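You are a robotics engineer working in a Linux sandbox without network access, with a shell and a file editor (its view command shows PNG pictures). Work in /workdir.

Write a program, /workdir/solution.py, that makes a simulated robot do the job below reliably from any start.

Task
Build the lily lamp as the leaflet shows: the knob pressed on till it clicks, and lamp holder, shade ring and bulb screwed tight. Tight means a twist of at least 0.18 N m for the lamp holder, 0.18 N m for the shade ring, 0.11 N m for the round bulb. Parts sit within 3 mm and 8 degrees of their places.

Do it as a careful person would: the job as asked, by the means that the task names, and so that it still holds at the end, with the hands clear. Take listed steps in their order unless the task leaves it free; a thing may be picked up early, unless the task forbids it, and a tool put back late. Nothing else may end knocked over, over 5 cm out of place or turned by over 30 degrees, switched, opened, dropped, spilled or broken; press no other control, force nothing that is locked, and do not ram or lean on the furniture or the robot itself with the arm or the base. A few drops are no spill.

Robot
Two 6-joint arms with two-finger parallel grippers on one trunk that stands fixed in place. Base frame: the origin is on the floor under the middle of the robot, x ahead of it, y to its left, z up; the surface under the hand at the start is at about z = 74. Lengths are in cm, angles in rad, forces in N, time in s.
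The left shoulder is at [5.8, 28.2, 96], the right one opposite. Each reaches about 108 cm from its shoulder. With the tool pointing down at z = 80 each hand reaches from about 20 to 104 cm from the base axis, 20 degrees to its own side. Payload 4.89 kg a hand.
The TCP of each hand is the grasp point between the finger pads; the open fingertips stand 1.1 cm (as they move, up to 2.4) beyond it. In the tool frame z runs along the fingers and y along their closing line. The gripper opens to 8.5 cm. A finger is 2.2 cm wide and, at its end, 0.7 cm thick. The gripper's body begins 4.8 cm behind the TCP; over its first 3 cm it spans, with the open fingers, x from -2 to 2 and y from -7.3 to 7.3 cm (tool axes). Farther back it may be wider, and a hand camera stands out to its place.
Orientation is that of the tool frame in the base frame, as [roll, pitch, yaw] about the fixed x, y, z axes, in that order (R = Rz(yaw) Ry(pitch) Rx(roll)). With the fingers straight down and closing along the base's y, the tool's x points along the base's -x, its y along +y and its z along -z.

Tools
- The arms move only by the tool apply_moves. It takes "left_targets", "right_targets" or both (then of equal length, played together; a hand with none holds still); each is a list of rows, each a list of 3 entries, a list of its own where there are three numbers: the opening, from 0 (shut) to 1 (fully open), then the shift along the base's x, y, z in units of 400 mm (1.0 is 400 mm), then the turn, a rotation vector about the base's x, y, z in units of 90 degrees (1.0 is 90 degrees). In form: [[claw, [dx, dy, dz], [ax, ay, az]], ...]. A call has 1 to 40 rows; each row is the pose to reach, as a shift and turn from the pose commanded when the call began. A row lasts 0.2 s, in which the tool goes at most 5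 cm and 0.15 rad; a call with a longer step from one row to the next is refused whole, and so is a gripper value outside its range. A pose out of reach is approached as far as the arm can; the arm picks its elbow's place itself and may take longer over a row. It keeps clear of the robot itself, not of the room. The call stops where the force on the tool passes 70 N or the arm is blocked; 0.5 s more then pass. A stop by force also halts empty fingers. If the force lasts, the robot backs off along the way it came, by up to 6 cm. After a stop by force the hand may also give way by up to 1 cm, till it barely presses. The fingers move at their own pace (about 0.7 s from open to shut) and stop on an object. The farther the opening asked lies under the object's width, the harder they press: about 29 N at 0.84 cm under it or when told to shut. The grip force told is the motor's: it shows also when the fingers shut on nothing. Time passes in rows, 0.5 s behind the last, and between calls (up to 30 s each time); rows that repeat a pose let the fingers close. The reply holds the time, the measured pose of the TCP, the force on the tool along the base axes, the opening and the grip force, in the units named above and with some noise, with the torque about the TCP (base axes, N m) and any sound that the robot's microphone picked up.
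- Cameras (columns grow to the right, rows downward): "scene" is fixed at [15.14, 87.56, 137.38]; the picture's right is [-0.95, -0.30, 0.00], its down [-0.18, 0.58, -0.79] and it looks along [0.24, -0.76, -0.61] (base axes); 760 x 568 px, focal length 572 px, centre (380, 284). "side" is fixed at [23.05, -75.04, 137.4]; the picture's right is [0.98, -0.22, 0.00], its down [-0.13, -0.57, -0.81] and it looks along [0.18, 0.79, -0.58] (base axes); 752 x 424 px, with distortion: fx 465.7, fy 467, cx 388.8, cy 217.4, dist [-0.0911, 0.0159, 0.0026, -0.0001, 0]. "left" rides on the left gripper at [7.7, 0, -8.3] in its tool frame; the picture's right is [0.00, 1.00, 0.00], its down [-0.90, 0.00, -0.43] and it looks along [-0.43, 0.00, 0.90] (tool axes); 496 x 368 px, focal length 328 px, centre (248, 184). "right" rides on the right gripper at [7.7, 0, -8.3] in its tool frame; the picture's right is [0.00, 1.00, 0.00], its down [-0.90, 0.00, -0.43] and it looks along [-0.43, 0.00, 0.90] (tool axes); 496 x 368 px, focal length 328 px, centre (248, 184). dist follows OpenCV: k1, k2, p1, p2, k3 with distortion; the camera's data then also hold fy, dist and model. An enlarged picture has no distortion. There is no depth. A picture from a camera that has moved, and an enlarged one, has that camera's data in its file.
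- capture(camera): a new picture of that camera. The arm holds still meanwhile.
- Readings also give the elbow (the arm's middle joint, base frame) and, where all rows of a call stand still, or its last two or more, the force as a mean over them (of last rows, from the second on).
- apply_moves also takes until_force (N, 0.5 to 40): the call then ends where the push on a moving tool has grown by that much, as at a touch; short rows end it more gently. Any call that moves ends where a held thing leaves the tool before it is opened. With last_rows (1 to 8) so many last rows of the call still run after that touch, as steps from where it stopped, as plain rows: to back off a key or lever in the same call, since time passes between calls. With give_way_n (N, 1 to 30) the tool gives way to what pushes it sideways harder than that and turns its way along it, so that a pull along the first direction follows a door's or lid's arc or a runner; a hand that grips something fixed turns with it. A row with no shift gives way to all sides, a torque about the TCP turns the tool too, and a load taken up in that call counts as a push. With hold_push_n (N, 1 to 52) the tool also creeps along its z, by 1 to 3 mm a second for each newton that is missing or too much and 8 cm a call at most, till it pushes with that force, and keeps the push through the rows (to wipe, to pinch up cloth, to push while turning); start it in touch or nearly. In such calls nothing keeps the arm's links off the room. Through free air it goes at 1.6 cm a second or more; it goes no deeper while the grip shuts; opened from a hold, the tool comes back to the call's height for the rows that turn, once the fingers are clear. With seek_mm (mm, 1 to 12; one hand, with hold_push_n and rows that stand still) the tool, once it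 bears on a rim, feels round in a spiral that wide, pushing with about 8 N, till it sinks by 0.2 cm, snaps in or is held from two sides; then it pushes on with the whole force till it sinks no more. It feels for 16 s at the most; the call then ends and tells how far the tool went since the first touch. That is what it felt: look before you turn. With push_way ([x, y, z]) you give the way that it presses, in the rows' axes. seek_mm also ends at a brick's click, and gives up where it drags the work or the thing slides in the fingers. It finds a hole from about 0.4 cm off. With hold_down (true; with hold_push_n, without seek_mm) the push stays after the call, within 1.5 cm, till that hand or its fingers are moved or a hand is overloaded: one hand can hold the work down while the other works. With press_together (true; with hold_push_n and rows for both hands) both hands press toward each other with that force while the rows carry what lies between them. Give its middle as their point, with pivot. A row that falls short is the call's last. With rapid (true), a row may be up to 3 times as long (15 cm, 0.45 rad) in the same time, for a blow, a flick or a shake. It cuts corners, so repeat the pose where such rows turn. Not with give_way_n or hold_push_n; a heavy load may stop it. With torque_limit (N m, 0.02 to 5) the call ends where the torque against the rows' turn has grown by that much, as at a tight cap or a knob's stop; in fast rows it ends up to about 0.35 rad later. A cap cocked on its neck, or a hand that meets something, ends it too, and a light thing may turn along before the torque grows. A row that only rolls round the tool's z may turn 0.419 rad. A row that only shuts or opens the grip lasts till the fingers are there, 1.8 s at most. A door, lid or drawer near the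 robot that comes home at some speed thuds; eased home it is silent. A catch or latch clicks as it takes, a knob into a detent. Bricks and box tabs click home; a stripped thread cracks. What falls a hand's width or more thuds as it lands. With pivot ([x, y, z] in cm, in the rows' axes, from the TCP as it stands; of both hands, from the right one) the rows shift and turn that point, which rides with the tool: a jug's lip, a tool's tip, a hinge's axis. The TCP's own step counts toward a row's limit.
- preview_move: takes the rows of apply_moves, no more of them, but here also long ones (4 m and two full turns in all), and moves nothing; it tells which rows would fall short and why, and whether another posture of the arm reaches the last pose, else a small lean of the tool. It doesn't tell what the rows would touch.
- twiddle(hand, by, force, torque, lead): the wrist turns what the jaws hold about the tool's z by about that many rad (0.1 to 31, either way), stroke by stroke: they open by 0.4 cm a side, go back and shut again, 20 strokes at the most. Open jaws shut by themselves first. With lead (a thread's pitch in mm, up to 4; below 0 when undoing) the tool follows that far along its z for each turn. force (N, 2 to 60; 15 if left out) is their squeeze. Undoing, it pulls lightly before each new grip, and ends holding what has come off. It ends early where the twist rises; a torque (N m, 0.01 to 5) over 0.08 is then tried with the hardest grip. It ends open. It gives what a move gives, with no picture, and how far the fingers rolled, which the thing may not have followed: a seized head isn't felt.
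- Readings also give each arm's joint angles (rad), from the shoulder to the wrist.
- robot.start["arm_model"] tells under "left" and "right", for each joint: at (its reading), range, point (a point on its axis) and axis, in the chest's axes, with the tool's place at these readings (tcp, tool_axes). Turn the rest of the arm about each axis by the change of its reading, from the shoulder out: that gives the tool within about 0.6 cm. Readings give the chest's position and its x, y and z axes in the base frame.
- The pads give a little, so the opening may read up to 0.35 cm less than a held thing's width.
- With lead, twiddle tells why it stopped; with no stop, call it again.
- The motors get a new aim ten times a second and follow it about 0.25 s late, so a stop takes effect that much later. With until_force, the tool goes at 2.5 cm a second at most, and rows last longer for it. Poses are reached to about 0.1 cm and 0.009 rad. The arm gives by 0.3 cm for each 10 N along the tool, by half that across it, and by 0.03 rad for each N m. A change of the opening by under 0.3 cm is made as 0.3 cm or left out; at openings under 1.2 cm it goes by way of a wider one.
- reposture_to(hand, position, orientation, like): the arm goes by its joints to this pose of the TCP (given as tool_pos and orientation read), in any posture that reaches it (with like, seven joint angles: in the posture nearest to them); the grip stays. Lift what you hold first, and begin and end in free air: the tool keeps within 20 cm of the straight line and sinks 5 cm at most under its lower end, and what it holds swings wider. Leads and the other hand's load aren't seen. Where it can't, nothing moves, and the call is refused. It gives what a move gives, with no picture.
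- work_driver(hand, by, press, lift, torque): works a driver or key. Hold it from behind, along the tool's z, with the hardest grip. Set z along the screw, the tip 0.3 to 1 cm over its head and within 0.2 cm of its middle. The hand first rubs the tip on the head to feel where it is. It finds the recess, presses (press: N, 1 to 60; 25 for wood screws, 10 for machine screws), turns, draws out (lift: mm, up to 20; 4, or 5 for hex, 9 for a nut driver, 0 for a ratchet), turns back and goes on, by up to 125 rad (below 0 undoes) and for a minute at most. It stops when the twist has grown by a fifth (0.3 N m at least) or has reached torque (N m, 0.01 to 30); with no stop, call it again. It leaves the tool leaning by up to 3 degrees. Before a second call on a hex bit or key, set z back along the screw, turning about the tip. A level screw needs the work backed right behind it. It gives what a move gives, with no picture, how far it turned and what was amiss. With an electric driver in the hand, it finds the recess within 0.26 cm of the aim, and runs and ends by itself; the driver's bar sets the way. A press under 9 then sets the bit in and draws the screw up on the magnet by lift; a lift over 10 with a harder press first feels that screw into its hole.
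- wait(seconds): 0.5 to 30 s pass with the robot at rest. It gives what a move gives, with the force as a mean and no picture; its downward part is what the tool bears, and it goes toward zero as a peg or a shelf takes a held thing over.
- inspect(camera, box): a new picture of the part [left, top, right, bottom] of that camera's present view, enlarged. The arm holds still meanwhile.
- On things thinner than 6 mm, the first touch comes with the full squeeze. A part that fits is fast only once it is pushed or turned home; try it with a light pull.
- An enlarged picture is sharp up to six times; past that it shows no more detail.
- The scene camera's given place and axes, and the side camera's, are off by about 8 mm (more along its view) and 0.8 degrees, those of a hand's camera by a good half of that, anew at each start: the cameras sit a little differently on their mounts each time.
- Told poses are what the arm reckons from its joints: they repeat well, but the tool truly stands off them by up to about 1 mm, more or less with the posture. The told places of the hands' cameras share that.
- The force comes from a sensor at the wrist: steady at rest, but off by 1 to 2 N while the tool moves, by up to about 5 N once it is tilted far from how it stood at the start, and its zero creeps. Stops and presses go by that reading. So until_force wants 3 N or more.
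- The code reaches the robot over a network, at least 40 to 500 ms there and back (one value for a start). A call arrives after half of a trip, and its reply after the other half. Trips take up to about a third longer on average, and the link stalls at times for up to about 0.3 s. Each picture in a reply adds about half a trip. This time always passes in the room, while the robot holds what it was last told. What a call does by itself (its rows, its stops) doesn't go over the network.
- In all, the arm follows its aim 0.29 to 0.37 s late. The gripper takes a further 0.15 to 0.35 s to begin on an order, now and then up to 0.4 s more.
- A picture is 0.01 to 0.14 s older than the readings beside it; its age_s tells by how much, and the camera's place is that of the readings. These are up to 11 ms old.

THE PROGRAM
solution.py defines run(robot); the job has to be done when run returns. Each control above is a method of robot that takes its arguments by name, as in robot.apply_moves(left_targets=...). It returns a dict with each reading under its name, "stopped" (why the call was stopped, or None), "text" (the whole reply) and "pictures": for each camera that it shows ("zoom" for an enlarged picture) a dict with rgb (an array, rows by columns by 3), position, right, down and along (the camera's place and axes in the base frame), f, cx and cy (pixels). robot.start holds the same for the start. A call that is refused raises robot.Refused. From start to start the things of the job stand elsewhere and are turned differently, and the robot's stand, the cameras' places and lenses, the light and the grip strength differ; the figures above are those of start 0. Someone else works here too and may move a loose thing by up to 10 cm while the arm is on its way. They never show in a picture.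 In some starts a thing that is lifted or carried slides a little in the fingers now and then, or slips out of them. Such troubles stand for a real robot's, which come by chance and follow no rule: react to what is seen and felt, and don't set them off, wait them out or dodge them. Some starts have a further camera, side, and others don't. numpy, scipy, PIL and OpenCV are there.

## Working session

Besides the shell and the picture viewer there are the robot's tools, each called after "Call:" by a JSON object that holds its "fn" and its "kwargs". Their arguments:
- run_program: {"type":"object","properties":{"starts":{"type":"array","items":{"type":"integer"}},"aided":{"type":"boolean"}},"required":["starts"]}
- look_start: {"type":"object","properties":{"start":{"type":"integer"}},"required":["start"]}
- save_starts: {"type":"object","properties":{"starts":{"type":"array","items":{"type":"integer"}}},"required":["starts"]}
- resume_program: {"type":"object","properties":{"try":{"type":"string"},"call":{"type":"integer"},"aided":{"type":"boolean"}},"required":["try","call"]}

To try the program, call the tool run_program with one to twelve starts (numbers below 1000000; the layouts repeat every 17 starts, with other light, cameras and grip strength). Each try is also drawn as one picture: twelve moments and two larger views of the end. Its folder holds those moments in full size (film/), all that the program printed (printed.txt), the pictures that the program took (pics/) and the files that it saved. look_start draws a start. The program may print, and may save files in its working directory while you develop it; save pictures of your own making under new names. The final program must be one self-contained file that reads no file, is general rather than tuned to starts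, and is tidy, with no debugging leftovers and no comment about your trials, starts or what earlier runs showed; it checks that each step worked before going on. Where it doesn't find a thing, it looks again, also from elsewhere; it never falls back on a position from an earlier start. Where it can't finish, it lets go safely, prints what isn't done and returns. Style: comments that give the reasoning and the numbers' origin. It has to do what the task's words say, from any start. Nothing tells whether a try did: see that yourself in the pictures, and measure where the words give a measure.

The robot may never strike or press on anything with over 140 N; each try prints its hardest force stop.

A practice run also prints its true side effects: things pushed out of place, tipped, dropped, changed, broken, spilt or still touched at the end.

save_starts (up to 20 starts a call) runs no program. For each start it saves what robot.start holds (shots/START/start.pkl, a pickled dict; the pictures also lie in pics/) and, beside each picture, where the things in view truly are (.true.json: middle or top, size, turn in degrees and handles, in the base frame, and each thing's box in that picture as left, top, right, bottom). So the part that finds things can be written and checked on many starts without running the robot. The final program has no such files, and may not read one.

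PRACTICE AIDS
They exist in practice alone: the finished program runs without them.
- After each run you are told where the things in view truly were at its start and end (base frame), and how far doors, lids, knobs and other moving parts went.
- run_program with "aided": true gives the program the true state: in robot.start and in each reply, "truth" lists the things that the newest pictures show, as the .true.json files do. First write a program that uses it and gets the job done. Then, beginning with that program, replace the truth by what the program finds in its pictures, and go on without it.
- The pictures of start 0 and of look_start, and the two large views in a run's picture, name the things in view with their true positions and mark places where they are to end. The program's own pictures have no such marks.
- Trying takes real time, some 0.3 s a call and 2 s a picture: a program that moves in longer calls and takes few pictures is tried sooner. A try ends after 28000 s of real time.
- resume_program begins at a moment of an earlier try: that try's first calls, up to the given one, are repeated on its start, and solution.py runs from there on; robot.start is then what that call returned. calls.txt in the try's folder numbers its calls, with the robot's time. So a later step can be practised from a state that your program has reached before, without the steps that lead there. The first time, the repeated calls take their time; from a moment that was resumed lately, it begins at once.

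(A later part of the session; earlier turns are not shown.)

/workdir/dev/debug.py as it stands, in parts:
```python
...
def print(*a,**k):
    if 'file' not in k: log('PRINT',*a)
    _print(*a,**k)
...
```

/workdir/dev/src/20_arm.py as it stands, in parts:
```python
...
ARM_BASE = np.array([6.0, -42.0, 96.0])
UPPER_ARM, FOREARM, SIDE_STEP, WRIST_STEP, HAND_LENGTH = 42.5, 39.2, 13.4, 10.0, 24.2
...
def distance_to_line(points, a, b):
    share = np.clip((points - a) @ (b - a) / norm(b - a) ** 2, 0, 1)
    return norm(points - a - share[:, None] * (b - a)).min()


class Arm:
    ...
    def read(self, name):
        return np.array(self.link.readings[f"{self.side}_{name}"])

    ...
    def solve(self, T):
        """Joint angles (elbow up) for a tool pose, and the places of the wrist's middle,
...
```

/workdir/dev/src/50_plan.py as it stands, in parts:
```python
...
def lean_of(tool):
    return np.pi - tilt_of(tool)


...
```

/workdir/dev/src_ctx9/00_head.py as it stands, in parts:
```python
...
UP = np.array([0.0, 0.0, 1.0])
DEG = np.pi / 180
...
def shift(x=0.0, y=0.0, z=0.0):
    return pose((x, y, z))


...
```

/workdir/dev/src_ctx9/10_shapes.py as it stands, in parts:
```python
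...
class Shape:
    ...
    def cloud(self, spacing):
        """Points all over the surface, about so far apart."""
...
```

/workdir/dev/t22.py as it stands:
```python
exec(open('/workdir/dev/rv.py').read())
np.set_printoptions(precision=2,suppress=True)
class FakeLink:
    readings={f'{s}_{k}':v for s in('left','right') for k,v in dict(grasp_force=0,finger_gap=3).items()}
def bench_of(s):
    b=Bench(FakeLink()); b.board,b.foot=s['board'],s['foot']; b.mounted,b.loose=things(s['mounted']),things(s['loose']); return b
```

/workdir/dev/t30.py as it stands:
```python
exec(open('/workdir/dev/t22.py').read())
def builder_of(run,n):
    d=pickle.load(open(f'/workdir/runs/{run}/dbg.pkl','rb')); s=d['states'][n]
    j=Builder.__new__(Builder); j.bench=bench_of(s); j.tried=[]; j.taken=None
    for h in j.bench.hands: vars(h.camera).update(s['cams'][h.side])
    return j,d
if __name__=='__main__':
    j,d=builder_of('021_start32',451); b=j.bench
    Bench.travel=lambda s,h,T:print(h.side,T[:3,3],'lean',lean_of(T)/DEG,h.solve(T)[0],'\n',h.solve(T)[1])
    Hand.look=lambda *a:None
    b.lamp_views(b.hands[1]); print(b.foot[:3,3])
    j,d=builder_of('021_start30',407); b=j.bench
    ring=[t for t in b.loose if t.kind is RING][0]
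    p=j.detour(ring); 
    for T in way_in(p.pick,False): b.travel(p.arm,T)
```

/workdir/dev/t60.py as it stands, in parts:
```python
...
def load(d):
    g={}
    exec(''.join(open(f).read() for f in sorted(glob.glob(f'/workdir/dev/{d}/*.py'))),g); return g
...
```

Call:
{"fn": "run_program", "kwargs": {"starts": [84,85,86,87,88,89,90,91,95,99], "aided": true}}

```text
start 84: the program ran to its end; ended at 1684 s after 647 calls; force stops 0; side effects: none; picture: runs/037_start84/film.png
truly, at the start (base frame, cm): lamp foot middle [48.8, 4.9, 82.4], turned -90.0 degrees; stem sleeve middle [46.9, 23.3, 76.3], turned 63.0 degrees; stem leaf middle [30.5, 37.5, 76.2], turned -70.0 degrees; stem sleeve middle [40.4, 16.2, 76.3], turned 17.0 degrees; stem leaf middle [29.2, 26.1, 76.2], turned -166.0 degrees; stem sleeve middle [39.4, -4.7, 76.3], turned 29.0 degrees; green star calyx middle [56.2, 17.9, 75.5], turned -90.0 degrees; large petal whorl middle [50.6, 36.4, 76.8], turned -90.0 degrees; medium petal whorl middle [52.8, -13.6, 77.1], turned -90.0 degrees; small petal whorl middle [50.0, -34.2, 77.3], turned -81.0 degrees; lamp holder middle [33.8, -3.3, 77.3], turned 169.0 degrees; shade ring middle [31.5, -28.8, 75.5], turned 43.0 degrees; round bulb middle [27.5, 10.4, 76.1], turned -158.0 degrees; dimmer knob middle [36.7, 3.8, 75.7], turned 144.0 degrees; lily lamp leaflet middle [75.6, -0.2, 87.3], turned -93.0 degrees; lamp work board middle [45.8, 4.9, 75.2], turned -90.0 degrees
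truly, at the end (base frame, cm): lamp foot middle [48.8, 4.9, 82.4], turned -91.0 degrees; stem sleeve middle [48.8, 4.9, 86.5], turned 43.0 degrees; stem leaf middle [50.2, 1.0, 85.2], turned -70.0 degrees; stem sleeve middle [48.8, 4.8, 78.5], turned 2.0 degrees; stem leaf middle [47.5, 8.7, 81.2], turned 109.0 degrees; stem sleeve middle [48.8, 4.9, 82.5], turned 28.0 degrees; green star calyx middle [48.8, 4.3, 88.5], turned -90.0 degrees; large petal whorl middle [48.8, 4.8, 91.6], turned -150.0 degrees; medium petal whorl middle [48.8, 4.8, 93.1], turned -60.0 degrees; small petal whorl middle [48.7, 4.9, 94.5], turned -30.0 degrees; lamp holder middle [48.8, 4.9, 91.5], turned 13.0 degrees; shade ring middle [48.8, 4.9, 93.9], turned 165.0 degrees; round bulb middle [48.8, 4.9, 95.7], turned -162.0 degrees; dimmer knob middle [46.2, 1.5, 77.9], turned 142.0 degrees; white lead middle [56.7, -64.5, 74.3]; red lead middle [56.7, -49.5, 74.3]
Step 13: the bulb doesn't come to rest in its place.
The lamp is built.

start 85: the program ran to its end; ended at 1971 s after 724 calls; force stops 0; side effects: none; picture: runs/037_start85/film.png
truly, at the start (base frame, cm): lamp foot middle [49.0, 10.0, 82.4], turned -90.0 degrees; stem sleeve middle [39.7, -8.2, 76.3], turned 4.0 degrees; stem leaf middle [29.8, 48.4, 75.8], turned 34.0 degrees; stem sleeve middle [25.6, 24.0, 75.1], turned -88.0 degrees; stem leaf middle [26.6, 34.1, 75.3], turned 100.0 degrees; stem sleeve middle [39.1, 46.0, 76.3], turned 179.0 degrees; green star calyx middle [56.5, 23.0, 75.5], turned -90.0 degrees; large petal whorl middle [51.0, 41.5, 76.8], turned -90.0 degrees; medium petal whorl middle [53.0, -8.5, 77.1], turned -90.0 degrees; small petal whorl middle [39.0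, -30.3, 77.3], turned -69.0 degrees; lamp holder middle [45.7, 24.8, 77.3], turned -119.0 degrees; shade ring middle [28.8, 7.5, 75.5], turned 46.0 degrees; round bulb middle [29.5, -15.6, 76.5], turned -137.0 degrees; dimmer knob middle [38.6, 20.7, 75.7], turned 51.0 degrees; lily lamp leaflet middle [77.3, 7.3, 87.3], turned -91.0 degrees; red plug middle [67.6, -40.9, 74.7], turned -90.0 degrees
truly, at the end (base frame, cm): lamp foot middle [49.1, 10.0, 82.4], turned -91.0 degrees; stem sleeve middle [49.1, 10.0, 78.5], turned 5.0 degrees; stem leaf middle [47.8, 13.8, 81.2], turned 109.0 degrees; stem sleeve middle [49.0, 10.0, 86.5], turned 130.0 degrees; stem leaf middle [50.5, 6.2, 85.2], turned -69.0 degrees; stem sleeve middle [49.1, 10.0, 82.5], turned 148.0 degrees; green star calyx middle [49.0, 9.5, 88.5], turned -91.0 degrees; large petal whorl middle [49.1, 9.9, 91.5], turned -151.0 degrees; medium petal whorl middle [49.0, 9.9, 93.1], turned -62.0 degrees; small petal whorl middle [49.1, 10.0, 94.5], turned -32.0 degrees; lamp holder middle [49.1, 10.0, 91.5], turned 83.0 degrees; shade ring middle [49.1, 10.0, 93.9], turned -27.0 degrees; round bulb middle [49.1, 10.0, 95.7], turned 152.0 degrees; dimmer knob middle [46.4, 6.6, 77.9], turned 30.0 degrees; white lead middle [56.7, -59.5, 74.3]; red lead middle [56.7, -44.5, 74.3]
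Step 3: the leaf doesn't sit right.
The lamp is built.

start 86: the program ran to its end; ended at 1635 s after 670 calls; force stops 0; side effects: none; picture: runs/037_start86/film.png
truly, at the start (base frame, cm): lamp foot middle [74.0, 5.0, 82.4], turned -90.0 degrees; stem sleeve middle [63.8, 31.9, 76.3], turned 55.0 degrees; stem leaf middle [58.1, 49.7, 74.8], turned 6.0 degrees; stem sleeve middle [50.6, 33.7, 75.1], turned 87.0 degrees; stem leaf middle [57.2, 25.4, 76.2], turned 167.0 degrees; stem sleeve middle [54.5, 14.5, 76.3], turned 77.0 degrees; green star calyx middle [81.5, 18.0, 75.5], turned -90.0 degrees; large petal whorl middle [76.0, 36.5, 76.8], turned -90.0 degrees; medium petal whorl middle [77.1, -12.2, 77.1], turned 87.0 degrees; small petal whorl middle [60.1, -33.2, 77.3], turned -77.0 degrees; lamp holder middle [62.6, 9.8, 77.3], turned -178.0 degrees; shade ring middle [59.9, 16.9, 75.5], turned 167.0 degrees; round bulb middle [63.5, -24.6, 76.5], turned 10.0 degrees; dimmer knob middle [56.3, 6.1, 75.7], turned 14.0 degrees; lamp work board middle [71.0, 5.0, 75.2], turned -90.0 degrees; red lead middle [81.7, -49.5, 74.3]
truly, at the end (base frame, cm): lamp foot middle [74.0, 5.0, 82.4], turned -91.0 degrees; stem sleeve middle [74.0, 5.1, 82.5], turned 19.0 degrees; stem leaf middle [75.3, 1.2, 85.2], turned -71.0 degrees; stem sleeve middle [74.0, 5.0, 86.5], turned 19.0 degrees; stem leaf middle [72.7, 8.9, 81.2], turned 109.0 degrees; stem sleeve middle [73.9, 5.0, 78.5], turned 43.0 degrees; green star calyx middle [74.0, 4.5, 88.5], turned -91.0 degrees; large petal whorl middle [73.9, 5.1, 91.5], turned -91.0 degrees; medium petal whorl middle [73.9, 5.0, 93.1], turned 59.0 degrees; small petal whorl middle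 [74.0, 4.9, 94.5], turned -30.0 degrees; lamp holder middle [74.0, 5.0, 91.5], turned -54.0 degrees; shade ring middle [74.0, 5.0, 93.9], turned -156.0 degrees; round bulb middle [74.0, 5.0, 95.7], turned 154.0 degrees; dimmer knob middle [71.3, 1.7, 77.9], turned 12.0 degrees
Step 2: the hand touched something on its way to the sleeve.
The lamp is built.

start 87: the program ran to its end; ended at 1952 s after 711 calls; force stops 0; side effects: none; picture: runs/037_start87/film.png
truly, at the start (base frame, cm): lamp foot middle [44.0, 5.0, 82.4], turned -90.0 degrees; stem sleeve middle [23.7, 3.6, 76.3], turned -156.0 degrees; stem leaf middle [24.7, 48.2, 76.2], turned 89.0 degrees; stem sleeve middle [32.5, 25.4, 76.3], turned 71.0 degrees; stem leaf middle [31.2, 33.9, 76.2], turned -77.0 degrees; stem sleeve middle [20.8, 25.5, 75.1], turned -89.0 degrees; green star calyx middle [51.5, 18.0, 75.5], turned -90.0 degrees; large petal whorl middle [46.0, 36.5, 76.8], turned -90.0 degrees; medium petal whorl middle [46.2, -12.4, 77.1], turned -90.0 degrees; small petal whorl middle [36.1, -34.9, 77.3], turned -112.0 degrees; lamp holder middle [32.8, 13.1, 77.3], turned -106.0 degrees; shade ring middle [33.4, 3.2, 75.5], turned 125.0 degrees; round bulb middle [33.8, -7.5, 76.5], turned -24.0 degrees; dimmer knob middle [33.7, -16.0, 75.7], turned -25.0 degrees; lily lamp leaflet middle [71.1, 1.0, 87.3], turned -92.0 degrees; red plug middle [62.6, -45.9, 74.7], turned -90.0 degrees
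truly, at the end (base frame, cm): lamp foot middle [44.0, 5.0, 82.4], turned -93.0 degrees; stem sleeve middle [44.0, 5.0, 82.5], turned -146.0 degrees; stem leaf middle [45.2, 1.1, 85.2], turned -73.0 degrees; stem sleeve middle [44.0, 5.0, 78.5], turned 37.0 degrees; stem leaf middle [42.9, 8.8, 81.2], turned 107.0 degrees; stem sleeve middle [44.0, 4.9, 86.5], turned 97.0 degrees; green star calyx middle [44.0, 4.5, 88.5], turned -93.0 degrees; large petal whorl middle [44.0, 5.0, 91.5], turned -153.0 degrees; medium petal whorl middle [44.0, 4.9, 93.1], turned -63.0 degrees; small petal whorl middle [44.0, 5.0, 94.5], turned -93.0 degrees; lamp holder middle [44.0, 5.0, 91.5], turned 3.0 degrees; shade ring middle [44.0, 5.0, 93.9], turned -76.0 degrees; round bulb middle [44.0, 5.0, 95.7], turned 156.0 degrees; dimmer knob middle [41.2, 1.7, 77.9], turned -88.0 degrees; white lead middle [51.7, -64.5, 74.3]; red lead middle [51.7, -49.5, 74.3]
Step 5: the fingers didn't get the leaf.
The lamp is built.

start 88: the program ran to its end; ended at 1819 s after 735 calls; force stops 0; side effects: none; picture: runs/037_start88/film.png
truly, at the start (base frame, cm): lamp foot middle [49.0, 10.0, 82.4], turned -90.0 degrees; stem sleeve middle [32.7, 14.6, 76.3], turned 13.0 degrees; stem leaf middle [33.9, 48.6, 76.2], turned -97.0 degrees; stem sleeve middle [39.6, 17.5, 76.3], turned 164.0 degrees; stem leaf middle [32.5, 34.4, 76.2], turned -90.0 degrees; stem sleeve middle [32.5, -6.8, 76.3], turned 171.0 degrees; green star calyx middle [56.5, 23.0, 75.5], turned -90.0 degrees; large petal whorl middle [51.0, 41.5, 76.8], turned -90.0 degrees; medium petal whorl middle [53.0, -8.5, 77.1], turned -90.0 degrees; small petal whorl middle [46.6, -28.1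, 77.3], turned 50.0 degrees; lamp holder middle [36.2, -0.5, 77.3], turned 117.0 degrees; shade ring middle [27.3, 6.1, 75.2], turned 48.0 degrees; round bulb middle [28.4, -25.6, 76.2], turned -166.0 degrees; dimmer knob middle [27.3, 30.9, 74.8], turned -30.0 degrees; lily lamp leaflet middle [78.0, 14.4, 87.3], turned -99.0 degrees; red plug middle [67.6, -40.9, 74.7], turned -90.0 degrees
truly, at the end (base frame, cm): lamp foot middle [49.0, 10.0, 82.4], turned -90.0 degrees; stem sleeve middle [32.7, 14.6, 76.3], turned 13.0 degrees; stem leaf middle [33.9, 48.6, 76.2], turned -97.0 degrees; stem sleeve middle [39.6, 17.5, 76.3], turned 164.0 degrees; stem leaf middle [32.5, 34.4, 76.2], turned -90.0 degrees; stem sleeve middle [32.5, -6.8, 76.3], turned 171.0 degrees; green star calyx middle [56.5, 23.0, 75.5], turned -90.0 degrees; large petal whorl middle [51.0, 41.5, 76.8], turned -90.0 degrees; medium petal whorl middle [53.0, -8.5, 77.1], turned -90.0 degrees; small petal whorl middle [46.6, -28.1, 77.3], turned 50.0 degrees; lamp holder middle [36.2, -0.5, 77.3], turned 117.0 degrees; shade ring middle [27.3, 6.1, 75.2], turned 48.0 degrees; round bulb middle [28.4, -25.6, 76.2], turned -166.0 degrees; dimmer knob middle [44.2, 25.6, 75.7], turned 166.0 degrees; white lead middle [56.7, -59.5, 74.3]; red lead middle [56.7, -44.5, 74.3]
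Step 1: the knob isn't on the lamp.
Step 1: the knob has moved too far in the fingers.
Step 1: the knob has moved too far in the fingers.
Step 1: the knob doesn't sit in the fingers as it was taken.
Step 1: the knob has moved too far in the fingers.
Not done: knob, sleeve, leaf, sleeve, leaf, sleeve, calyx, lamp holder, large whorl, medium whorl, small whorl, shade ring, bulb.

start 89: the program ran to its end; ended at 1531 s after 617 calls; force stops 0; side effects: none; picture: runs/037_start89/film.png
truly, at the start (base frame, cm): lamp foot middle [53.4, 10.6, 82.4], turned -89.0 degrees; stem sleeve middle [46.7, 21.1, 76.3], turned 15.0 degrees; stem leaf middle [39.6, 49.8, 76.2], turned 127.0 degrees; stem sleeve middle [41.4, 40.8, 76.3], turned -165.0 degrees; stem leaf middle [39.4, 30.6, 76.2], turned -14.0 degrees; stem sleeve middle [30.9, 19.9, 75.1], turned 103.0 degrees; green star calyx middle [60.7, 23.7, 75.5], turned -89.0 degrees; large petal whorl middle [55.0, 42.1, 76.8], turned -89.0 degrees; medium petal whorl middle [56.0, -11.2, 77.1], turned 39.0 degrees; small petal whorl middle [42.2, -31.4, 77.3], turned 177.0 degrees; lamp holder middle [34.0, 13.2, 77.3], turned -53.0 degrees; shade ring middle [36.0, -20.6, 75.5], turned 167.0 degrees; round bulb middle [35.5, -5.3, 76.5], turned -81.0 degrees; dimmer knob middle [41.3, 23.3, 75.7], turned 125.0 degrees; lamp work board middle [50.4, 10.6, 75.2], turned -89.0 degrees; red lead middle [61.7, -44.5, 74.3]
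truly, at the end (base frame, cm): lamp foot middle [53.5, 10.6, 82.4], turned -90.0 degrees; stem sleeve middle [53.5, 10.6, 78.5], turned -4.0 degrees; stem leaf middle [54.9, 6.8, 85.2], turned -70.0 degrees; stem sleeve middle [53.5, 10.5, 82.5], turned 178.0 degrees; stem leaf middle [52.1, 14.3, 81.2], turned 111.0 degrees; stem sleeve middle [53.5, 10.6, 86.5], turned -92.0 degrees; green star calyx middle [53.5, 10.1, 88.5], turned -89.0 degrees; large petal whorl middle [53.5, 10.6, 91.5], turned -150.0 degrees; medium petal whorl middle [53.5, 10.5, 93.1], turned 60.0 degrees; small petal whorl middle [53.6, 10.6, 94.5], turned -150.0 degrees; lamp holder middle [53.5, 10.6, 91.5], turned 151.0 degrees; shade ring middle [53.5, 10.6, 93.9], turned -85.0 degrees; round bulb middle [53.5, 10.6, 95.7], turned 37.0 degrees; dimmer knob middle [50.9, 7.2, 77.9], turned 111.0 degrees; white lead middle [61.7, -59.5, 74.3]; red lead middle [61.7, -44.5, 74.3]
The lamp is built.

start 90: the program ran to its end; ended at 1839 s after 661 calls; force stops 0; side effects: none; picture: runs/037_start90/film.png
truly, at the start (base frame, cm): lamp foot middle [43.8, 0.3, 82.4], turned -90.0 degrees; stem sleeve middle [34.1, -0.9, 76.3], turned 170.0 degrees; stem leaf middle [22.0, 45.0, 74.8], turned 93.0 degrees; stem sleeve middle [25.9, -1.5, 76.3], turned -85.0 degrees; stem leaf middle [25.4, 18.5, 76.2], turned 58.0 degrees; stem sleeve middle [34.2, 42.4, 76.3], turned -168.0 degrees; green star calyx middle [51.4, 13.3, 75.5], turned -90.0 degrees; large petal whorl middle [45.9, 31.8, 76.8], turned -90.0 degrees; medium petal whorl middle [47.7, -18.2, 77.1], turned -90.0 degrees; small petal whorl middle [47.7, -36.6, 77.3], turned -161.0 degrees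; lamp holder middle [24.1, -11.4, 77.3], turned -41.0 degrees; shade ring middle [32.3, 9.0, 75.5], turned 80.0 degrees; round bulb middle [25.6, 8.0, 76.5], turned 50.0 degrees; dimmer knob middle [28.0, -30.1, 75.7], turned 130.0 degrees; lily lamp leaflet middle [71.9, 2.6, 87.3], turned -95.0 degrees; lamp work board middle [40.8, 0.3, 75.2], turned -90.0 degrees
truly, at the end (base frame, cm): lamp foot middle [43.4, 0.4, 82.4], turned -88.0 degrees; stem sleeve middle [43.4, 0.4, 86.5], turned 136.0 degrees; stem leaf middle [44.9, -3.4, 85.2], turned -68.0 degrees; stem sleeve middle [43.4, 0.4, 82.5], turned -84.0 degrees; stem leaf middle [41.9, 4.1, 81.2], turned 112.0 degrees; stem sleeve middle [43.5, 0.4, 78.5], turned 131.0 degrees; green star calyx middle [43.5, -0.1, 88.5], turned -89.0 degrees; large petal whorl middle [43.5, 0.4, 91.5], turned -147.0 degrees; medium petal whorl middle [43.4, 0.3, 93.1], turned -57.0 degrees; small petal whorl middle [43.5, 0.4, 94.5], turned -85.0 degrees; lamp holder middle [43.4, 0.4, 91.5], turned 97.0 degrees; shade ring middle [43.4, 0.4, 93.9], turned -85.0 degrees; round bulb middle [43.4, 0.4, 95.7], turned -47.0 degrees; dimmer knob middle [40.9, -3.1, 77.9], turned -101.0 degrees; red lead middle [51.7, -54.5, 74.3]; white lead middle [51.7, -69.5, 74.3]
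The lamp is built.

start 91: the program ran to its end; ended at 1507 s after 608 calls; force stops 0; side effects: none; picture: runs/037_start91/film.png
truly, at the start (base frame, cm): lamp foot middle [74.0, 5.0, 82.4], turned -90.0 degrees; stem sleeve middle [58.6, -6.8, 76.3], turned 51.0 degrees; stem leaf middle [58.2, 46.9, 76.3], turned 5.0 degrees; stem sleeve middle [61.7, 37.1, 76.3], turned 156.0 degrees; stem leaf middle [56.1, 25.5, 76.2], turned -162.0 degrees; stem sleeve middle [50.7, 8.9, 75.1], turned 84.0 degrees; green star calyx middle [81.5, 18.0, 75.5], turned -90.0 degrees; large petal whorl middle [76.0, 36.5, 76.8], turned -90.0 degrees; medium petal whorl middle [78.0, -13.5, 77.1], turned -90.0 degrees; small petal whorl middle [75.6, -34.1, 77.3], turned 83.0 degrees; lamp holder middle [65.5, -12.2, 77.3], turned 142.0 degrees; shade ring middle [58.8, 6.5, 75.5], turned -109.0 degrees; round bulb middle [57.9, -27.0, 76.5], turned -74.0 degrees; dimmer knob middle [52.1, -23.4, 74.8], turned -179.0 degrees; lamp work board middle [71.0, 5.0, 75.2], turned -90.0 degrees; red lead middle [81.7, -49.5, 74.3]
truly, at the end (base frame, cm): lamp foot middle [74.0, 5.0, 82.4], turned -91.0 degrees; stem sleeve middle [74.0, 5.0, 78.5], turned 50.0 degrees; stem leaf middle [75.4, 1.3, 85.2], turned -70.0 degrees; stem sleeve middle [74.1, 5.0, 82.5], turned 128.0 degrees; stem leaf middle [72.7, 8.9, 81.2], turned 109.0 degrees; stem sleeve middle [74.0, 5.0, 86.5], turned -70.0 degrees; green star calyx middle [74.0, 4.5, 88.5], turned -91.0 degrees; large petal whorl middle [74.0, 5.0, 91.5], turned -92.0 degrees; medium petal whorl middle [74.0, 5.0, 93.1], turned -62.0 degrees; small petal whorl middle [74.0, 4.9, 94.5], turned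 88.0 degrees; lamp holder middle [74.0, 5.0, 91.5], turned -102.0 degrees; shade ring middle [74.0, 5.0, 93.9], turned -130.0 degrees; round bulb middle [74.0, 5.0, 95.7], turned 56.0 degrees; dimmer knob middle [71.4, 1.7, 77.9], turned -180.0 degrees
The lamp is built.

start 95: the program ran to its end; ended at 1885 s after 729 calls; force stops 0; side effects: none; picture: runs/037_start95/film.png
truly, at the start (base frame, cm): lamp foot middle [49.0, 8.3, 82.4], turned -90.0 degrees; stem sleeve middle [25.4, 25.1, 75.1], turned 75.0 degrees; stem leaf middle [35.0, 43.6, 76.2], turned 114.0 degrees; stem sleeve middle [37.8, 9.7, 76.3], turned 3.0 degrees; stem leaf middle [30.8, 33.8, 76.2], turned 177.0 degrees; stem sleeve middle [26.3, 7.2, 75.1], turned 92.0 degrees; green star calyx middle [56.5, 21.3, 75.5], turned -90.0 degrees; large petal whorl middle [51.0, 39.8, 76.8], turned -90.0 degrees; medium petal whorl middle [53.0, -10.2, 77.1], turned -90.0 degrees; small petal whorl middle [43.0, -26.2, 77.3], turned -90.0 degrees; lamp holder middle [40.4, -9.5, 77.3], turned 78.0 degrees; shade ring middle [30.5, -18.8, 75.5], turned -153.0 degrees; round bulb middle [32.4, -26.9, 76.5], turned -19.0 degrees; dimmer knob middle [38.2, 18.4, 75.7], turned -175.0 degrees; lily lamp leaflet middle [75.4, 20.3, 87.3], turned -89.0 degrees; red plug middle [67.6, -40.9, 74.7], turned -90.0 degrees
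truly, at the end (base frame, cm): lamp foot middle [49.0, 8.3, 82.4], turned -90.0 degrees; stem sleeve middle [49.0, 8.3, 82.5], turned -149.0 degrees; stem leaf middle [47.7, 12.1, 81.2], turned 109.0 degrees; stem sleeve middle [49.1, 8.3, 78.5], turned 18.0 degrees; stem leaf middle [50.3, 4.5, 85.2], turned -70.0 degrees; stem sleeve middle [49.0, 8.3, 86.5], turned -64.0 degrees; green star calyx middle [49.0, 7.8, 88.5], turned -90.0 degrees; large petal whorl middle [49.0, 8.3, 91.5], turned -150.0 degrees; medium petal whorl middle [49.0, 8.3, 93.1], turned -60.0 degrees; small petal whorl middle [49.0, 8.3, 94.5], turned -30.0 degrees; lamp holder middle [49.0, 8.3, 91.5], turned -75.0 degrees; shade ring middle [49.0, 8.3, 93.9], turned -73.0 degrees; round bulb middle [49.0, 8.3, 95.7], turned -152.0 degrees; dimmer knob middle [46.4, 4.9, 77.9], turned 174.0 degrees; white lead middle [56.7, -59.5, 74.3]; red lead middle [56.7, -44.5, 74.3]
Step 3: the leaf doesn't sit right.
The lamp is built.

start 99: the program ran to its end; ended at 1783 s after 644 calls; force stops 0; side effects: none; picture: runs/037_start99/film.png
truly, at the start (base frame, cm): lamp foot middle [49.0, 10.0, 82.4], turned -90.0 degrees; stem sleeve middle [26.0, 7.0, 75.1], turned 96.0 degrees; stem leaf middle [32.5, 46.5, 76.2], turned -90.0 degrees; stem sleeve middle [28.7, -4.2, 76.3], turned 7.0 degrees; stem leaf middle [31.8, 33.1, 76.2], turned 136.0 degrees; stem sleeve middle [38.5, 46.6, 76.3], turned -106.0 degrees; green star calyx middle [56.5, 23.0, 75.5], turned -90.0 degrees; large petal whorl middle [51.0, 41.5, 76.8], turned -90.0 degrees; medium petal whorl middle [53.0, -8.5, 77.1], turned -90.0 degrees; small petal whorl middle [35.7, -26.0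, 77.3], turned -171.0 degrees; lamp holder middle [28.8, 18.2, 77.3], turned 104.0 degrees; shade ring middle [27.5, -12.6, 75.2], turned 159.0 degrees; round bulb middle [51.8, -27.0, 76.5], turned -147.0 degrees; dimmer knob middle [37.4, 5.9, 75.7], turned 89.0 degrees; lamp work board middle [46.0, 10.0, 75.2], turned -90.0 degrees; lily lamp leaflet middle [75.5, 4.0, 87.3], turned -93.0 degrees
truly, at the end (base frame, cm): lamp foot middle [49.1, 10.0, 82.4], turned -91.0 degrees; stem sleeve middle [49.1, 10.0, 86.5], turned -160.0 degrees; stem leaf middle [50.4, 6.1, 85.2], turned -71.0 degrees; stem sleeve middle [49.1, 10.0, 78.5], turned 8.0 degrees; stem leaf middle [47.8, 13.8, 81.2], turned 109.0 degrees; stem sleeve middle [49.1, 10.0, 82.5], turned -138.0 degrees; green star calyx middle [49.0, 9.5, 88.5], turned -91.0 degrees; large petal whorl middle [49.1, 10.0, 91.5], turned -150.0 degrees; medium petal whorl middle [49.1, 10.0, 93.1], turned -60.0 degrees; small petal whorl middle [49.1, 10.0, 94.5], turned -150.0 degrees; lamp holder middle [49.1, 10.0, 91.5], turned -143.0 degrees; shade ring middle [49.1, 10.0, 93.9], turned -64.0 degrees; round bulb middle [49.1, 10.0, 95.7], turned 79.0 degrees; dimmer knob middle [46.4, 6.6, 77.9], turned 89.0 degrees; white lead middle [56.7, -59.5, 74.3]; red lead middle [56.7, -44.5, 74.3]
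The lamp is built.
```

```bash
cd /workdir; python dev/summ.py 037 | cut -c1-150; grep -h "confirm seen" runs/037_*/log.txt | grep -c "/1[0-9][0-9]"; grep -v "examine [^k]\|fit_lamp\|find_threaded\|threaded None" runs/037_start88/log.txt | cut -c1-230 | head -70
```

```text
# 037_start84 layout 16  647 1683.7 EN seeks 3 aside 1 press 1 ramps ['0.36/21', '0.28/10', '0.20/5']
     542 1404.0   stopped stopped in row 13 (left hand): the arm was blocked (forearm on something outside); the commanded pose is now the measured on
     542 1404.0 PRINT Step 13: the bulb doesn't come to rest in its place.
    foot -91.0 calyx 1 whorls 1 1 1 z [77.9, 91.5, 93.9, 95.7]
# 037_start85 layout 0  724 1970.6 EN seeks 1 aside 2 press 1 ramps ['0.38/25', '0.26/9', '0.15/6']
     199  560.5 PRINT Step 3: the leaf doesn't sit right.
    foot -91.0 calyx 0 whorls 0 -1 -1 z [77.9, 91.5, 93.9, 95.7]
# 037_start86 layout 1  670 1634.8 EN seeks 0 aside 2 press 1 ramps ['0.41/15', '0.32/6', '0.22/5']
     140  347.3 PRINT Step 2: the hand touched something on its way to the sleeve.
    foot -91.0 calyx 0 whorls 0 0 1 z [77.9, 91.5, 93.9, 95.7]
# 037_start87 layout 2  711 1951.5 EN seeks 1 aside 3 press 1 ramps ['0.33/21', '0.24/8', '0.16/6']
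     229  654.9 PRINT Step 5: the fingers didn't get the leaf.
    foot -93.0 calyx 0 whorls 0 0 0 z [77.9, 91.5, 93.9, 95.7]
# 037_start88 layout 3  735 1818.5 EN seeks 0 aside 0 press 1 ramps []
     163  422.1 PRINT Step 1: the knob isn't on the lamp.
     304  766.4 PRINT Step 1: the knob has moved too far in the fingers.
     451 1123.7 PRINT Step 1: the knob has moved too far in the fingers.
     592 1473.5 PRINT Step 1: the knob doesn't sit in the fingers as it was taken.
     723 1791.2 PRINT Step 1: the knob has moved too far in the fingers.
     735 1818.5 PRINT Not done: knob, sleeve, leaf, sleeve, leaf, sleeve, calyx, lamp holder, large whorl, medium whorl, small whorl, shade ring, bulb
    foot -90.0 calyx 0 whorls 0 -30 20 z [75.7, 77.3, 75.2, 76.2]
# 037_start89 layout 4  617 1530.5 EN seeks 3 aside 2 press 1 ramps ['0.35/17', '0.26/7', '0.19/10']
    foot -90.0 calyx 1 whorls 0 0 0 z [77.9, 91.5, 93.9, 95.7]
# 037_start90 layout 5  661 1838.8 EN seeks 1 aside 3 press 0 ramps ['0.39/27', '0.31/11', '0.21/7']
     577 1608.9   stopped stopped in row 3 (left hand): the arm was blocked (forearm on something outside); the commanded pose is now the measured one
     577 1608.9     seek None [4] bottom [-15.39 -24.98   0.11] F [-2.7  0.6  0.6] hardest press of base, trunk or arm so far: 40 N | stops so far: 1 
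    foot -88.0 calyx -1 whorls 1 1 3 z [77.9, 91.5, 93.9, 95.7]
# 037_start91 layout 6  608 1506.7 EN seeks 2 aside 1 press 1 ramps ['0.32/19', '0.25/10', '0.15/7']
    foot -91.0 calyx 0 whorls -1 -1 -1 z [77.9, 91.5, 93.9, 95.7]
# 037_start95 layout 10  729 1884.7 EN seeks 2 aside 3 press 1 ramps ['0.35/16', '0.24/8', '0.17/4']
     199  527.5 PRINT Step 3: the leaf doesn't sit right.
    foot -90.0 calyx 0 whorls 0 0 0 z [77.9, 91.5, 93.9, 95.7]
# 037_start99 layout 14  644 1782.1 EN seeks 1 aside 2 press 1 ramps ['0.35/23', '0.23/7', '0.17/6']
    foot -91.0 calyx 0 whorls 1 1 1 z [77.9, 91.5, 93.9, 95.7]
0
   6   10.4 board [46.43  9.62] -0.18 foot [49.93  9.61]
  19   46.8 calib left [0.06 0.51 0.77] [ 0.4  -0.47 -0.25] err [0.02 0.03 0.  ] tilt 0/0 yawerr 0.1
  32   82.4 calib right [ 0.07  0.24 -0.36] [-0.28  0.2   0.05] err [-0.04  0.03  0.  ] tilt 0/0 yawerr 0.0
  32   82.4 == take_stock
  51  132.2   sight left moved [0.04 0.03] 0.00 err [0.   0.06 0.  ] tilt 0/0 yawerr 0.0
  67  181.1 examine knob [27.37 30.96 74.78] -> [27.31 30.89 74.8 ] tilt 0 err [ 0.01 -0.01 -0.  ] tilt 0/0
 104  265.6 stock 13 + 0
 104  265.6 == mount 0 knob
 117  297.5 calib left [0.04 0.5  0.75] [ 0.34 -0.46 -0.27] err [0.02 0.03 0.  ] tilt 0/0 yawerr 0.2
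 117  297.5   take knob left [27.31 30.89 74.8 ] lean 20 20 cost 1.08
 120  304.1     fit take worth 0.68 shift [-0.01  0.07  0.  ] turn [ 0.  -0.   0.2]
 120  304.1     colour 0.97
 123  315.7   took gap 2.19
 128  330.5     fit_load worth 0.74
 128  330.5   load moved [-0.01 -0.01 -0.01] [-0.17  0.46  0.25] old err [-0.03 -0.   -0.03] tilt 0/0 new err [-0.04 -0.02 -0.02] tilt 0/0
 129  330.5   aim moved [ 0. -0.] 0.00 err [0.02 0.02 0.  ] tilt 0/0 yawerr 0.2
 131  334.7     feel False [-2.48  3.5   0.4 ] bottom [-2.57 -3.35  3.77] F [ 0.2 -1.2  0.3] 
 132  337.4     feel True [-1.27  3.5   0.1 ] bottom [-2.57 -3.39  3.  ] F [ 0.6 -1.3 -0.2] 
 133  342.5     feel True [-3.  25.   0.1] bottom [-2.57 -3.47  1.97] F [ 0.5 -0.7  2.5] 
 137  352.6     fit_load worth 0.54
 137  352.6   load moved [-0.4  -0.01  0.21] [-0.73  1.62  2.37] old err [ 0.01  0.   -0.34] tilt 0/1 new err [ 0.09 -0.29 -0.67] tilt 1/1
 138  355.5     feel False [-0.13  4.    0.1 ] bottom [-2.52 -3.7   1.62] F [ 0.2 -0.7  6.2] 
 143  368.5     fit_load worth 0.52
 143  368.5   load moved [ 0.28  0.   -0.46] [ -2.22 -17.01   4.69] old err [ 0.11 -0.39 -0.69] tilt 0/1 new err [ 0.08 -0.31 -0.16] tilt 17/1
 144  368.5   aim moved [0.02 0.01] 0.00 err [0.04 0.03 0.  ] tilt 0/0 yawerr 0.2
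 146  374.2     feel False [-3.01  3.5   0.4 ] bottom [-2.59 -3.35  3.65] F [ 0.8 -1.5  0.2] 
 147  376.6     feel True [-1.15  3.5   0.1 ] bottom [-2.59 -3.37  3.13] F [ 0.7 -1.7  0.5] 
 148  381.3     feel True [-3.13 25.    0.1 ] bottom [-2.55 -3.31  2.19] F [ 0.6 -1.7  0.5] 
 152  391.4     fit_load worth 0.60
 152  391.4   load moved [0.57 0.01 0.4 ] [ 1.41 -2.48 -1.76] old err [ 0.2  -0.39 -0.91] tilt 0/19 new err [-0.06  0.25 -0.91] tilt 3/19
 153  393.3     feel True [-0.7  4.   0.1] bottom [-2.79 -2.73  2.2 ] F [ 0.5 -1.6  0.4] 
 155  396.5 == press
 158  411.2     feel True [-4.5 35.   0.1] bottom [-2.   -3.1   5.81] F [ 0.  -0.5  3.2] 
 159  412.9   pressed False
 163  422.1 PRINT Step 1: the knob isn't on the lamp.
 164  423.8 == take_stock
 182  464.0   sight left moved [-0.02 -0.  ] 0.00 err [0.01 0.03 0.  ] tilt 0/0 yawerr 0.2
 227  571.3 examine knob [ 33.92 -15.32  76.13] -> None None None
 266  666.8 examine knob [46.44  9.3  75.71] -> [45.44 10.   78.12] tilt 2 err [ 0.04 -0.    0.22] tilt 2/180
 266  666.8 stock 13 + 0
 266  666.8 == mount 0 knob
 278  696.8 calib left [0.04 0.5  0.78] [ 0.37 -0.43 -0.24] err [0.06 0.03 0.  ] tilt 0/0 yawerr 0.4
 278  696.8   take knob left [45.44 10.   78.12] lean 9 10 cost 1.28
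 281  704.3     fit take worth 0.76 shift [-0.02  0.02  0.  ] turn [-0.    0.01  0.3 ]
 281  704.3     colour 0.94
 284  715.7   took gap 2.16
 289  728.9     fit_load worth 0.65
 289  728.9   load moved [ 0.08 -0.01  0.05] [ -0.27 -12.02   2.53] old err [-0.02  0.01  0.26] tilt 0/178 new err [0.03 0.04 0.23] tilt 12/178
 290  728.9   aim moved [ 0. -0.] 0.00 err [0.06 0.03 0.  ] tilt 0/0 yawerr 0.4
 292  733.8     feel False [-2.6  3.5  0.4] bottom [-2.57 -3.5   3.73] F [0.2 0.8 1. ] 
 293  735.5     feel True [-1.23  3.5   0.1 ] bottom [-2.58 -3.49  3.51] F [0.2 1.1 1.1] 
 294  741.7     feel True [-3.51 25.    0.1 ] bottom [-2.44 -3.43  2.06] F [1.3 0.7 2.9] 
 298  751.7     fit_load worth 0.84
 298  751.7   load moved [ 0.56  0.01 -0.98] [  0.31 -15.6   -0.45] old err [-0.11 -0.05 -1.13] tilt 0/171 new err [-0.01 -0.01 -0.01] tilt 15/171
 303  766.4     fit_load worth 0.83
 303  766.4   load moved [ 0.03 -0.    0.02] [ 1.97  2.64 -2.56] old err [-0.05 -0.02 -0.04] tilt 0/174 new err [-0.01 -0.01 -0.04] tilt 2/174
 304  766.4   aim moved [-0.01  0.02] 0.00 err [0.05 0.05 0.  ] tilt 0/0 yawerr 0.4
 304  766.4 PRINT Step 1: the knob has moved too far in the fingers.
 305  768.2 == put_down
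 308  775.2     feel True [-2.51  3.5   0.4 ] bottom [-3.67 -0.06  3.33] F [0.7 0.9 1.9] 
 309  776.6     feel True [-1.6  4.   0.1] bottom [-3.68 -0.06  3.33] F [0.9 0.9 1.6] 
 311  779.8 == take_stock
 329  820.7   sight left moved [ 0.01 -0.02] 0.00 err [0.06 0.02 0.  ] tilt 0/0 yawerr 0.4
 374  928.3 examine knob [ 33.77 -15.37  75.69] -> None None None
 413 1020.6 examine knob [46.42  9.31 75.71] -> [45.4  10.03 78.09] tilt 5 err [0.   0.03 0.19] tilt 5/180
 413 1020.6 stock 13 + 0
 413 1020.6 == mount 0 knob
 425 1050.6 calib left [0.04 0.53 0.8 ] [ 0.42 -0.44 -0.24] err [ 0.04 -0.    0.  ] tilt 0/0 yawerr 0.3
 425 1050.6   take knob left [45.4  10.03 78.09] lean 6 10 cost 1.25
 428 1058.7     fit take worth 0.76 shift [-0.    0.03  0.  ] turn [ 0.    0.01 -0.17]
```

```bash
cd /workdir; grep -n -B12 -A6 "forearm" runs/037_start84/log.txt | cut -c1-210; grep -n -B10 -A8 "forearm" runs/037_start90/log.txt | cut -c1-210; grep -l "forearm\|blocked" runs/*/log.txt; grep -h -o "hardest press of base, trunk or arm so far: [0-9]* N" runs/*/log.txt | sort | uniq -c
```

```text
264- 528 1357.6     colour 0.90
265- 528 1357.6   threaded err [-0.08 -0.04 -0.05] tilt 2/0
266- 528 1357.6   confirm seen err [-0.08 -0.04 -0.05] tilt 2/0 SEAT err [-0.09 -0.02 -0.01] tilt 0/0
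267- 528 1357.6 == mount 12 bulb
268- 528 1357.6   move_aside [ 33.31 -20.22  74.9 ] tilt 0.00
269- 528 1357.6   take bulb left [27.48 10.36 76.12] lean 40 20 cost 1.50
270- 531 1366.0     fit take worth 0.72 shift [0.03 0.08 0.  ] turn [0.   0.   1.83]
271- 531 1366.0     colour 0.77
272- 534 1378.5   took gap 3.92
273- 539 1394.5     fit_load worth 0.67
274- 539 1394.5   load moved [-0.12 -0.05 -0.09] [-17.67   0.28   4.73] old err [-0.29 -0.24 -0.19] tilt 0/18 new err [ 0.   -0.04  0.  ] tilt 18/18
275- 541 1400.9     feel False [-2.73  3.5   0.4 ] bottom [-15.45 -25.19   2.12] F [ 1.3 -0.6 -1.5] 
276: 542 1404.0   stopped stopped in row 13 (left hand): the arm was blocked (forearm on something outside); the commanded pose is now the measured one
277- 542 1404.0     feel True [-1.32  3.5   0.1 ] bottom [-15.46 -25.62   2.24] F [ 1.1 -0.7 -1.8] 
278- 542 1404.0 PRINT Step 13: the bulb doesn't come to rest in its place.
279- 543 1405.2 == put_down
280- 547 1418.8     feel False [-2.5  3.5  0.4] bottom [-15.4  -25.09   2.01] F [-1.7  1.2  2.7] 
281- 548 1422.2     feel True [-1.21  3.5   0.1 ] bottom [-15.42 -25.11   1.01] F [-2.2  1.5  3.4] 
282- 549 1429.7   stopped stopped in row 3 (left hand): it sank and bears again, or is held from two sides; the commanded pose is now the measured one
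278- 562 1554.2 == mount 12 bulb
279- 562 1554.2   move_aside [ 28.23 -24.67  74.9 ] tilt 0.00
280- 562 1554.2   take bulb left [25.61  7.94 76.53] lean 42 30 cost 1.92
281- 565 1564.2     fit take worth 0.77 shift [-0.02 -0.04  0.  ] turn [0.01 0.   0.1 ]
282- 565 1564.2     colour 0.77
283- 568 1576.6   took gap 3.87
284- 573 1595.7     fit_load worth 0.75
285- 573 1595.7   load moved [-0.02  0.03 -0.02] [0.01 0.23 0.71] old err [ 0.03  0.09 -0.03] tilt 0/1 new err [ 0.03  0.07 -0.  ] tilt 1/1
286- 575 1600.5     feel False [-2.56  3.5   0.4 ] bottom [-15.59 -25.01   1.96] F [-0.2 -1.5  1.8] 
287- 576 1603.7     feel True [-1.16  3.5   0.1 ] bottom [-15.58 -24.96   1.12] F [ 0.3 -0.9  1.5] 
288: 577 1608.9   stopped stopped in row 3 (left hand): the arm was blocked (forearm on something outside); the commanded pose is now the measured one
289: 577 1608.9     seek None [4] bottom [-15.39 -24.98   0.11] F [-2.7  0.6  0.6] hardest press of base, trunk or arm so far: 40 N | stops so far: 1 | stopped in row 3 (left hand): the arm was blocked (forearm
290- 581 1620.8     fit_load worth 0.73
291- 581 1620.8   load moved [-0.  0. -0.] [ 0.77 -2.08 -0.93] old err [0.05 0.08 0.04] tilt 0/3 new err [-0.01  0.08  0.04] tilt 3/3
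292- 582 1623.7     feel True [-0.81  4.    0.1 ] bottom [-15.54 -24.94   0.08] F [-1.2 -0.4  1.5] 
293- 589 1647.8 examine bulb [ 28.23 -24.67  78.23] -> [ 28.2  -24.7   78.23] tilt 0 err [-0.   -0.    0.03] tilt 0/0
294- 594 1664.5     fit_lamp n 631 worth 0.64
295- 594 1664.5   sight left moved [-0.42  0.11] 2.56 err [-0.02 -0.03  0.  ] tilt 0/0 yawerr 0.2
296- 594 1664.5   take bulb left [ 28.2  -24.7   78.23] lean 0 0 cost 0.62
297- 597 1672.8     fit take worth 0.77 shift [-0.06  0.02  0.  ] turn [-0.   -0.    0.19]
runs/037_start84/log.txt
runs/037_start90/log.txt
      1 hardest press of base, trunk or arm so far: 40 N
      1 hardest press of base, trunk or arm so far: 60 N
      1 hardest press of base, trunk or arm so far: 82 N
```

```bash
cd /workdir; export OMP_NUM_THREADS=1; grep -H -o "hardest press of base, trunk or arm so far: [0-9]* N" runs/*/log.txt; cat > dev/t64.py <<'E'
import sys,time,json
src=open('/workdir/dev/t30.py').read().split("if __name__")[0]; exec(src)
st=pickle.load(open('/workdir/shots/'+sorted(__import__('os').listdir('/workdir/shots'))[0]+'/start.pkl','rb'))
for side in('left','right'):
    print(side)
    for jn in st['arm_model'][side]['joints'] if isinstance(st['arm_model'][side],dict) and 'joints' in st['arm_model'][side] else [st['arm_model'][side]]: print('  ',jn)
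    print(st[side+'_elbow'],st[side+'_joint angles'])
for run,n,m in(('037_start84',528,539),('037_start90',562,581)):
    j,d=builder_of(run,n); b=j.bench
    s=[s for s in d['shots'] if s['n']<=m][-1]; T,gap=s['poses']['left']
    if m==539: T=shift(z=-3.3)@T
    h=b.hands[0]; q,places=h.solve(T); print(run,T[:3,3],lean_of(T)/DEG,q,'\n',places)
    out=np.array([np.cos(q[0]),np.sin(q[0]),0]); elbow=(ARM_BASE+UPPER_ARM*(np.sin(q[1])*out+np.cos(q[1])*UP))*h.mirror
    print('elbow',elbow,'foot',b.foot[:3,3])
    for th in b.lamp: print('  ',th.kind.name,round(distance_to_line(th.cloud(),elbow,places[2]),1))
E
python dev/t64.py; ls runs/037_start90/film runs/037_start90/pics | head -20
```

```text
runs/025_start42/log.txt:hardest press of base, trunk or arm so far: 60 N
runs/037_start84/log.txt:hardest press of base, trunk or arm so far: 82 N
runs/037_start90/log.txt:hardest press of base, trunk or arm so far: 40 N
left
   {'at': [0.01745, 0.14032, 0.0, 1.69873, 1.83818, 1.57132, 0.01658], 'range': [[-2.96706, 2.96706], [-1.65806, 1.95477], [0.0, 0.0], [0.03491, 2.86234], [-1.15192, 4.76475], [-2.96706, 2.96706], [-3.05433, 3.05433]], 'point': [[6.0, 42.0, 0.0], [5.76, 28.2, 0.0], [5.76, 28.2, 0.0], [11.93, 41.2, 42.08], [49.73, 40.54, 31.69], [49.5, 27.84, 31.69], [59.49, 27.67, 21.68]], 'axis': [[0.0, 0.0, -1.0], [0.0174, 0.9998, 0.0], [0.0, 0.0, 0.0], [0.0174, 0.9998, 0.0], [-0.0174, -0.9998, 0.0], [0.9998, -0.0174, -0.001], [0.001, -0.0006, 1.0]], 'slides': [False, False, False, False, False, False, False], 'tcp': [59.48, 27.68, 7.47], 'tool_axes': [[-1.0, 0.0008, 0.001], [0.0008, 1.0, 0.0006], [-0.001, 0.0006, -1.0]]}
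[11.89, 41.19, 138.1] [0.017, 0.14, 0.0, 1.698, 1.838, 1.571, 0.017]
right
   {'at': [0.20071, 0.24801, 0.0, 1.62176, 1.87134, 1.57045, 0.20001], 'range': [[-2.96706, 2.96706], [-1.65806, 1.95477], [0.0, 0.0], [0.03491, 2.86234], [-1.15192, 4.76475], [-2.96706, 2.96706], [-3.05433, 3.05433]], 'point': [[6.0, -42.0, 0.0], [3.25, -28.48, 0.0], [3.25, -28.48, 0.0], [16.09, -39.23, 41.2], [52.8, -31.76, 29.65], [50.26, -19.32, 29.65], [60.08, -17.32, 19.67]], 'axis': [[0.0, 0.0, 1.0], [-0.1994, 0.9799, 0.0], [0.0, 0.0, 0.0], [-0.1994, 0.9799, 0.0], [0.1994, -0.9799, 0.0], [-0.9799, -0.1994, -0.0015], [0.0014, 0.0007, -1.0]], 'slides': [False, False, False, False, False, False, False], 'tcp': [60.1, -17.31, 5.46], 'tool_axes': [[-1.0, -0.0007, -0.0014], [-0.0007, 1.0, 0.0007], [0.0014, 0.0007, -1.0]]}
[16.11, -39.2, 137.19] [0.201, 0.248, 0.0, 1.621, 1.871, 1.571, 0.201]
037_start84 [ 33.03 -19.95  81.84] 20.51287739235877 [ 0.99  0.6   1.85  2.8   1.64 -0.19] 
 [[ 26.97 -14.02 104.51]
 [ 21.79  -6.19 101.07]
 [ 32.97   1.2  101.07]]
elbow [ 19.14  22.13 131.2 ] foot [48.71  4.88 74.9 ]
   lamp foot 19.3
   knob 25.5
   sleeve 26.1
   leaf 23.6
   sleeve 23.0
   leaf 21.8
   sleeve 20.2
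   calyx 16.6
   lamp holder 16.4
   large whorl 10.6
   medium whorl 9.8
   small whorl 10.7
   shade ring 15.6
037_start90 [ 28.88 -24.27  80.65] 30.53461507985 [0.86 0.68 1.68 2.4  1.04 2.  ] 
 [[ 37.72 -15.72 101.49]
 [ 31.22  -8.13 101.13]
 [ 41.41   0.58 101.13]]
elbow [ 23.45  21.58 128.94] foot [43.8   0.26 74.9 ]
   lamp foot 11.4
   knob 22.6
   sleeve 21.3
   leaf 19.5
   sleeve 17.3
   leaf 16.1
   sleeve 13.3
   calyx 12.1
   lamp holder 7.3
   large whorl 10.3
   medium whorl 8.7
   small whorl 6.6
   shade ring 6.7
runs/037_start90/film:
00_0s.png
01_58s.png
02_103s.png
03_182s.png
04_293s.png
05_414s.png
06_646s.png
07_852s.png
08_1051s.png
09_1298s.png
10_1520s.png
11_1839s.png

runs/037_start90/pics:
000_left.json
000_left.png
000_right.json
000_right.png
000_scene.json
```

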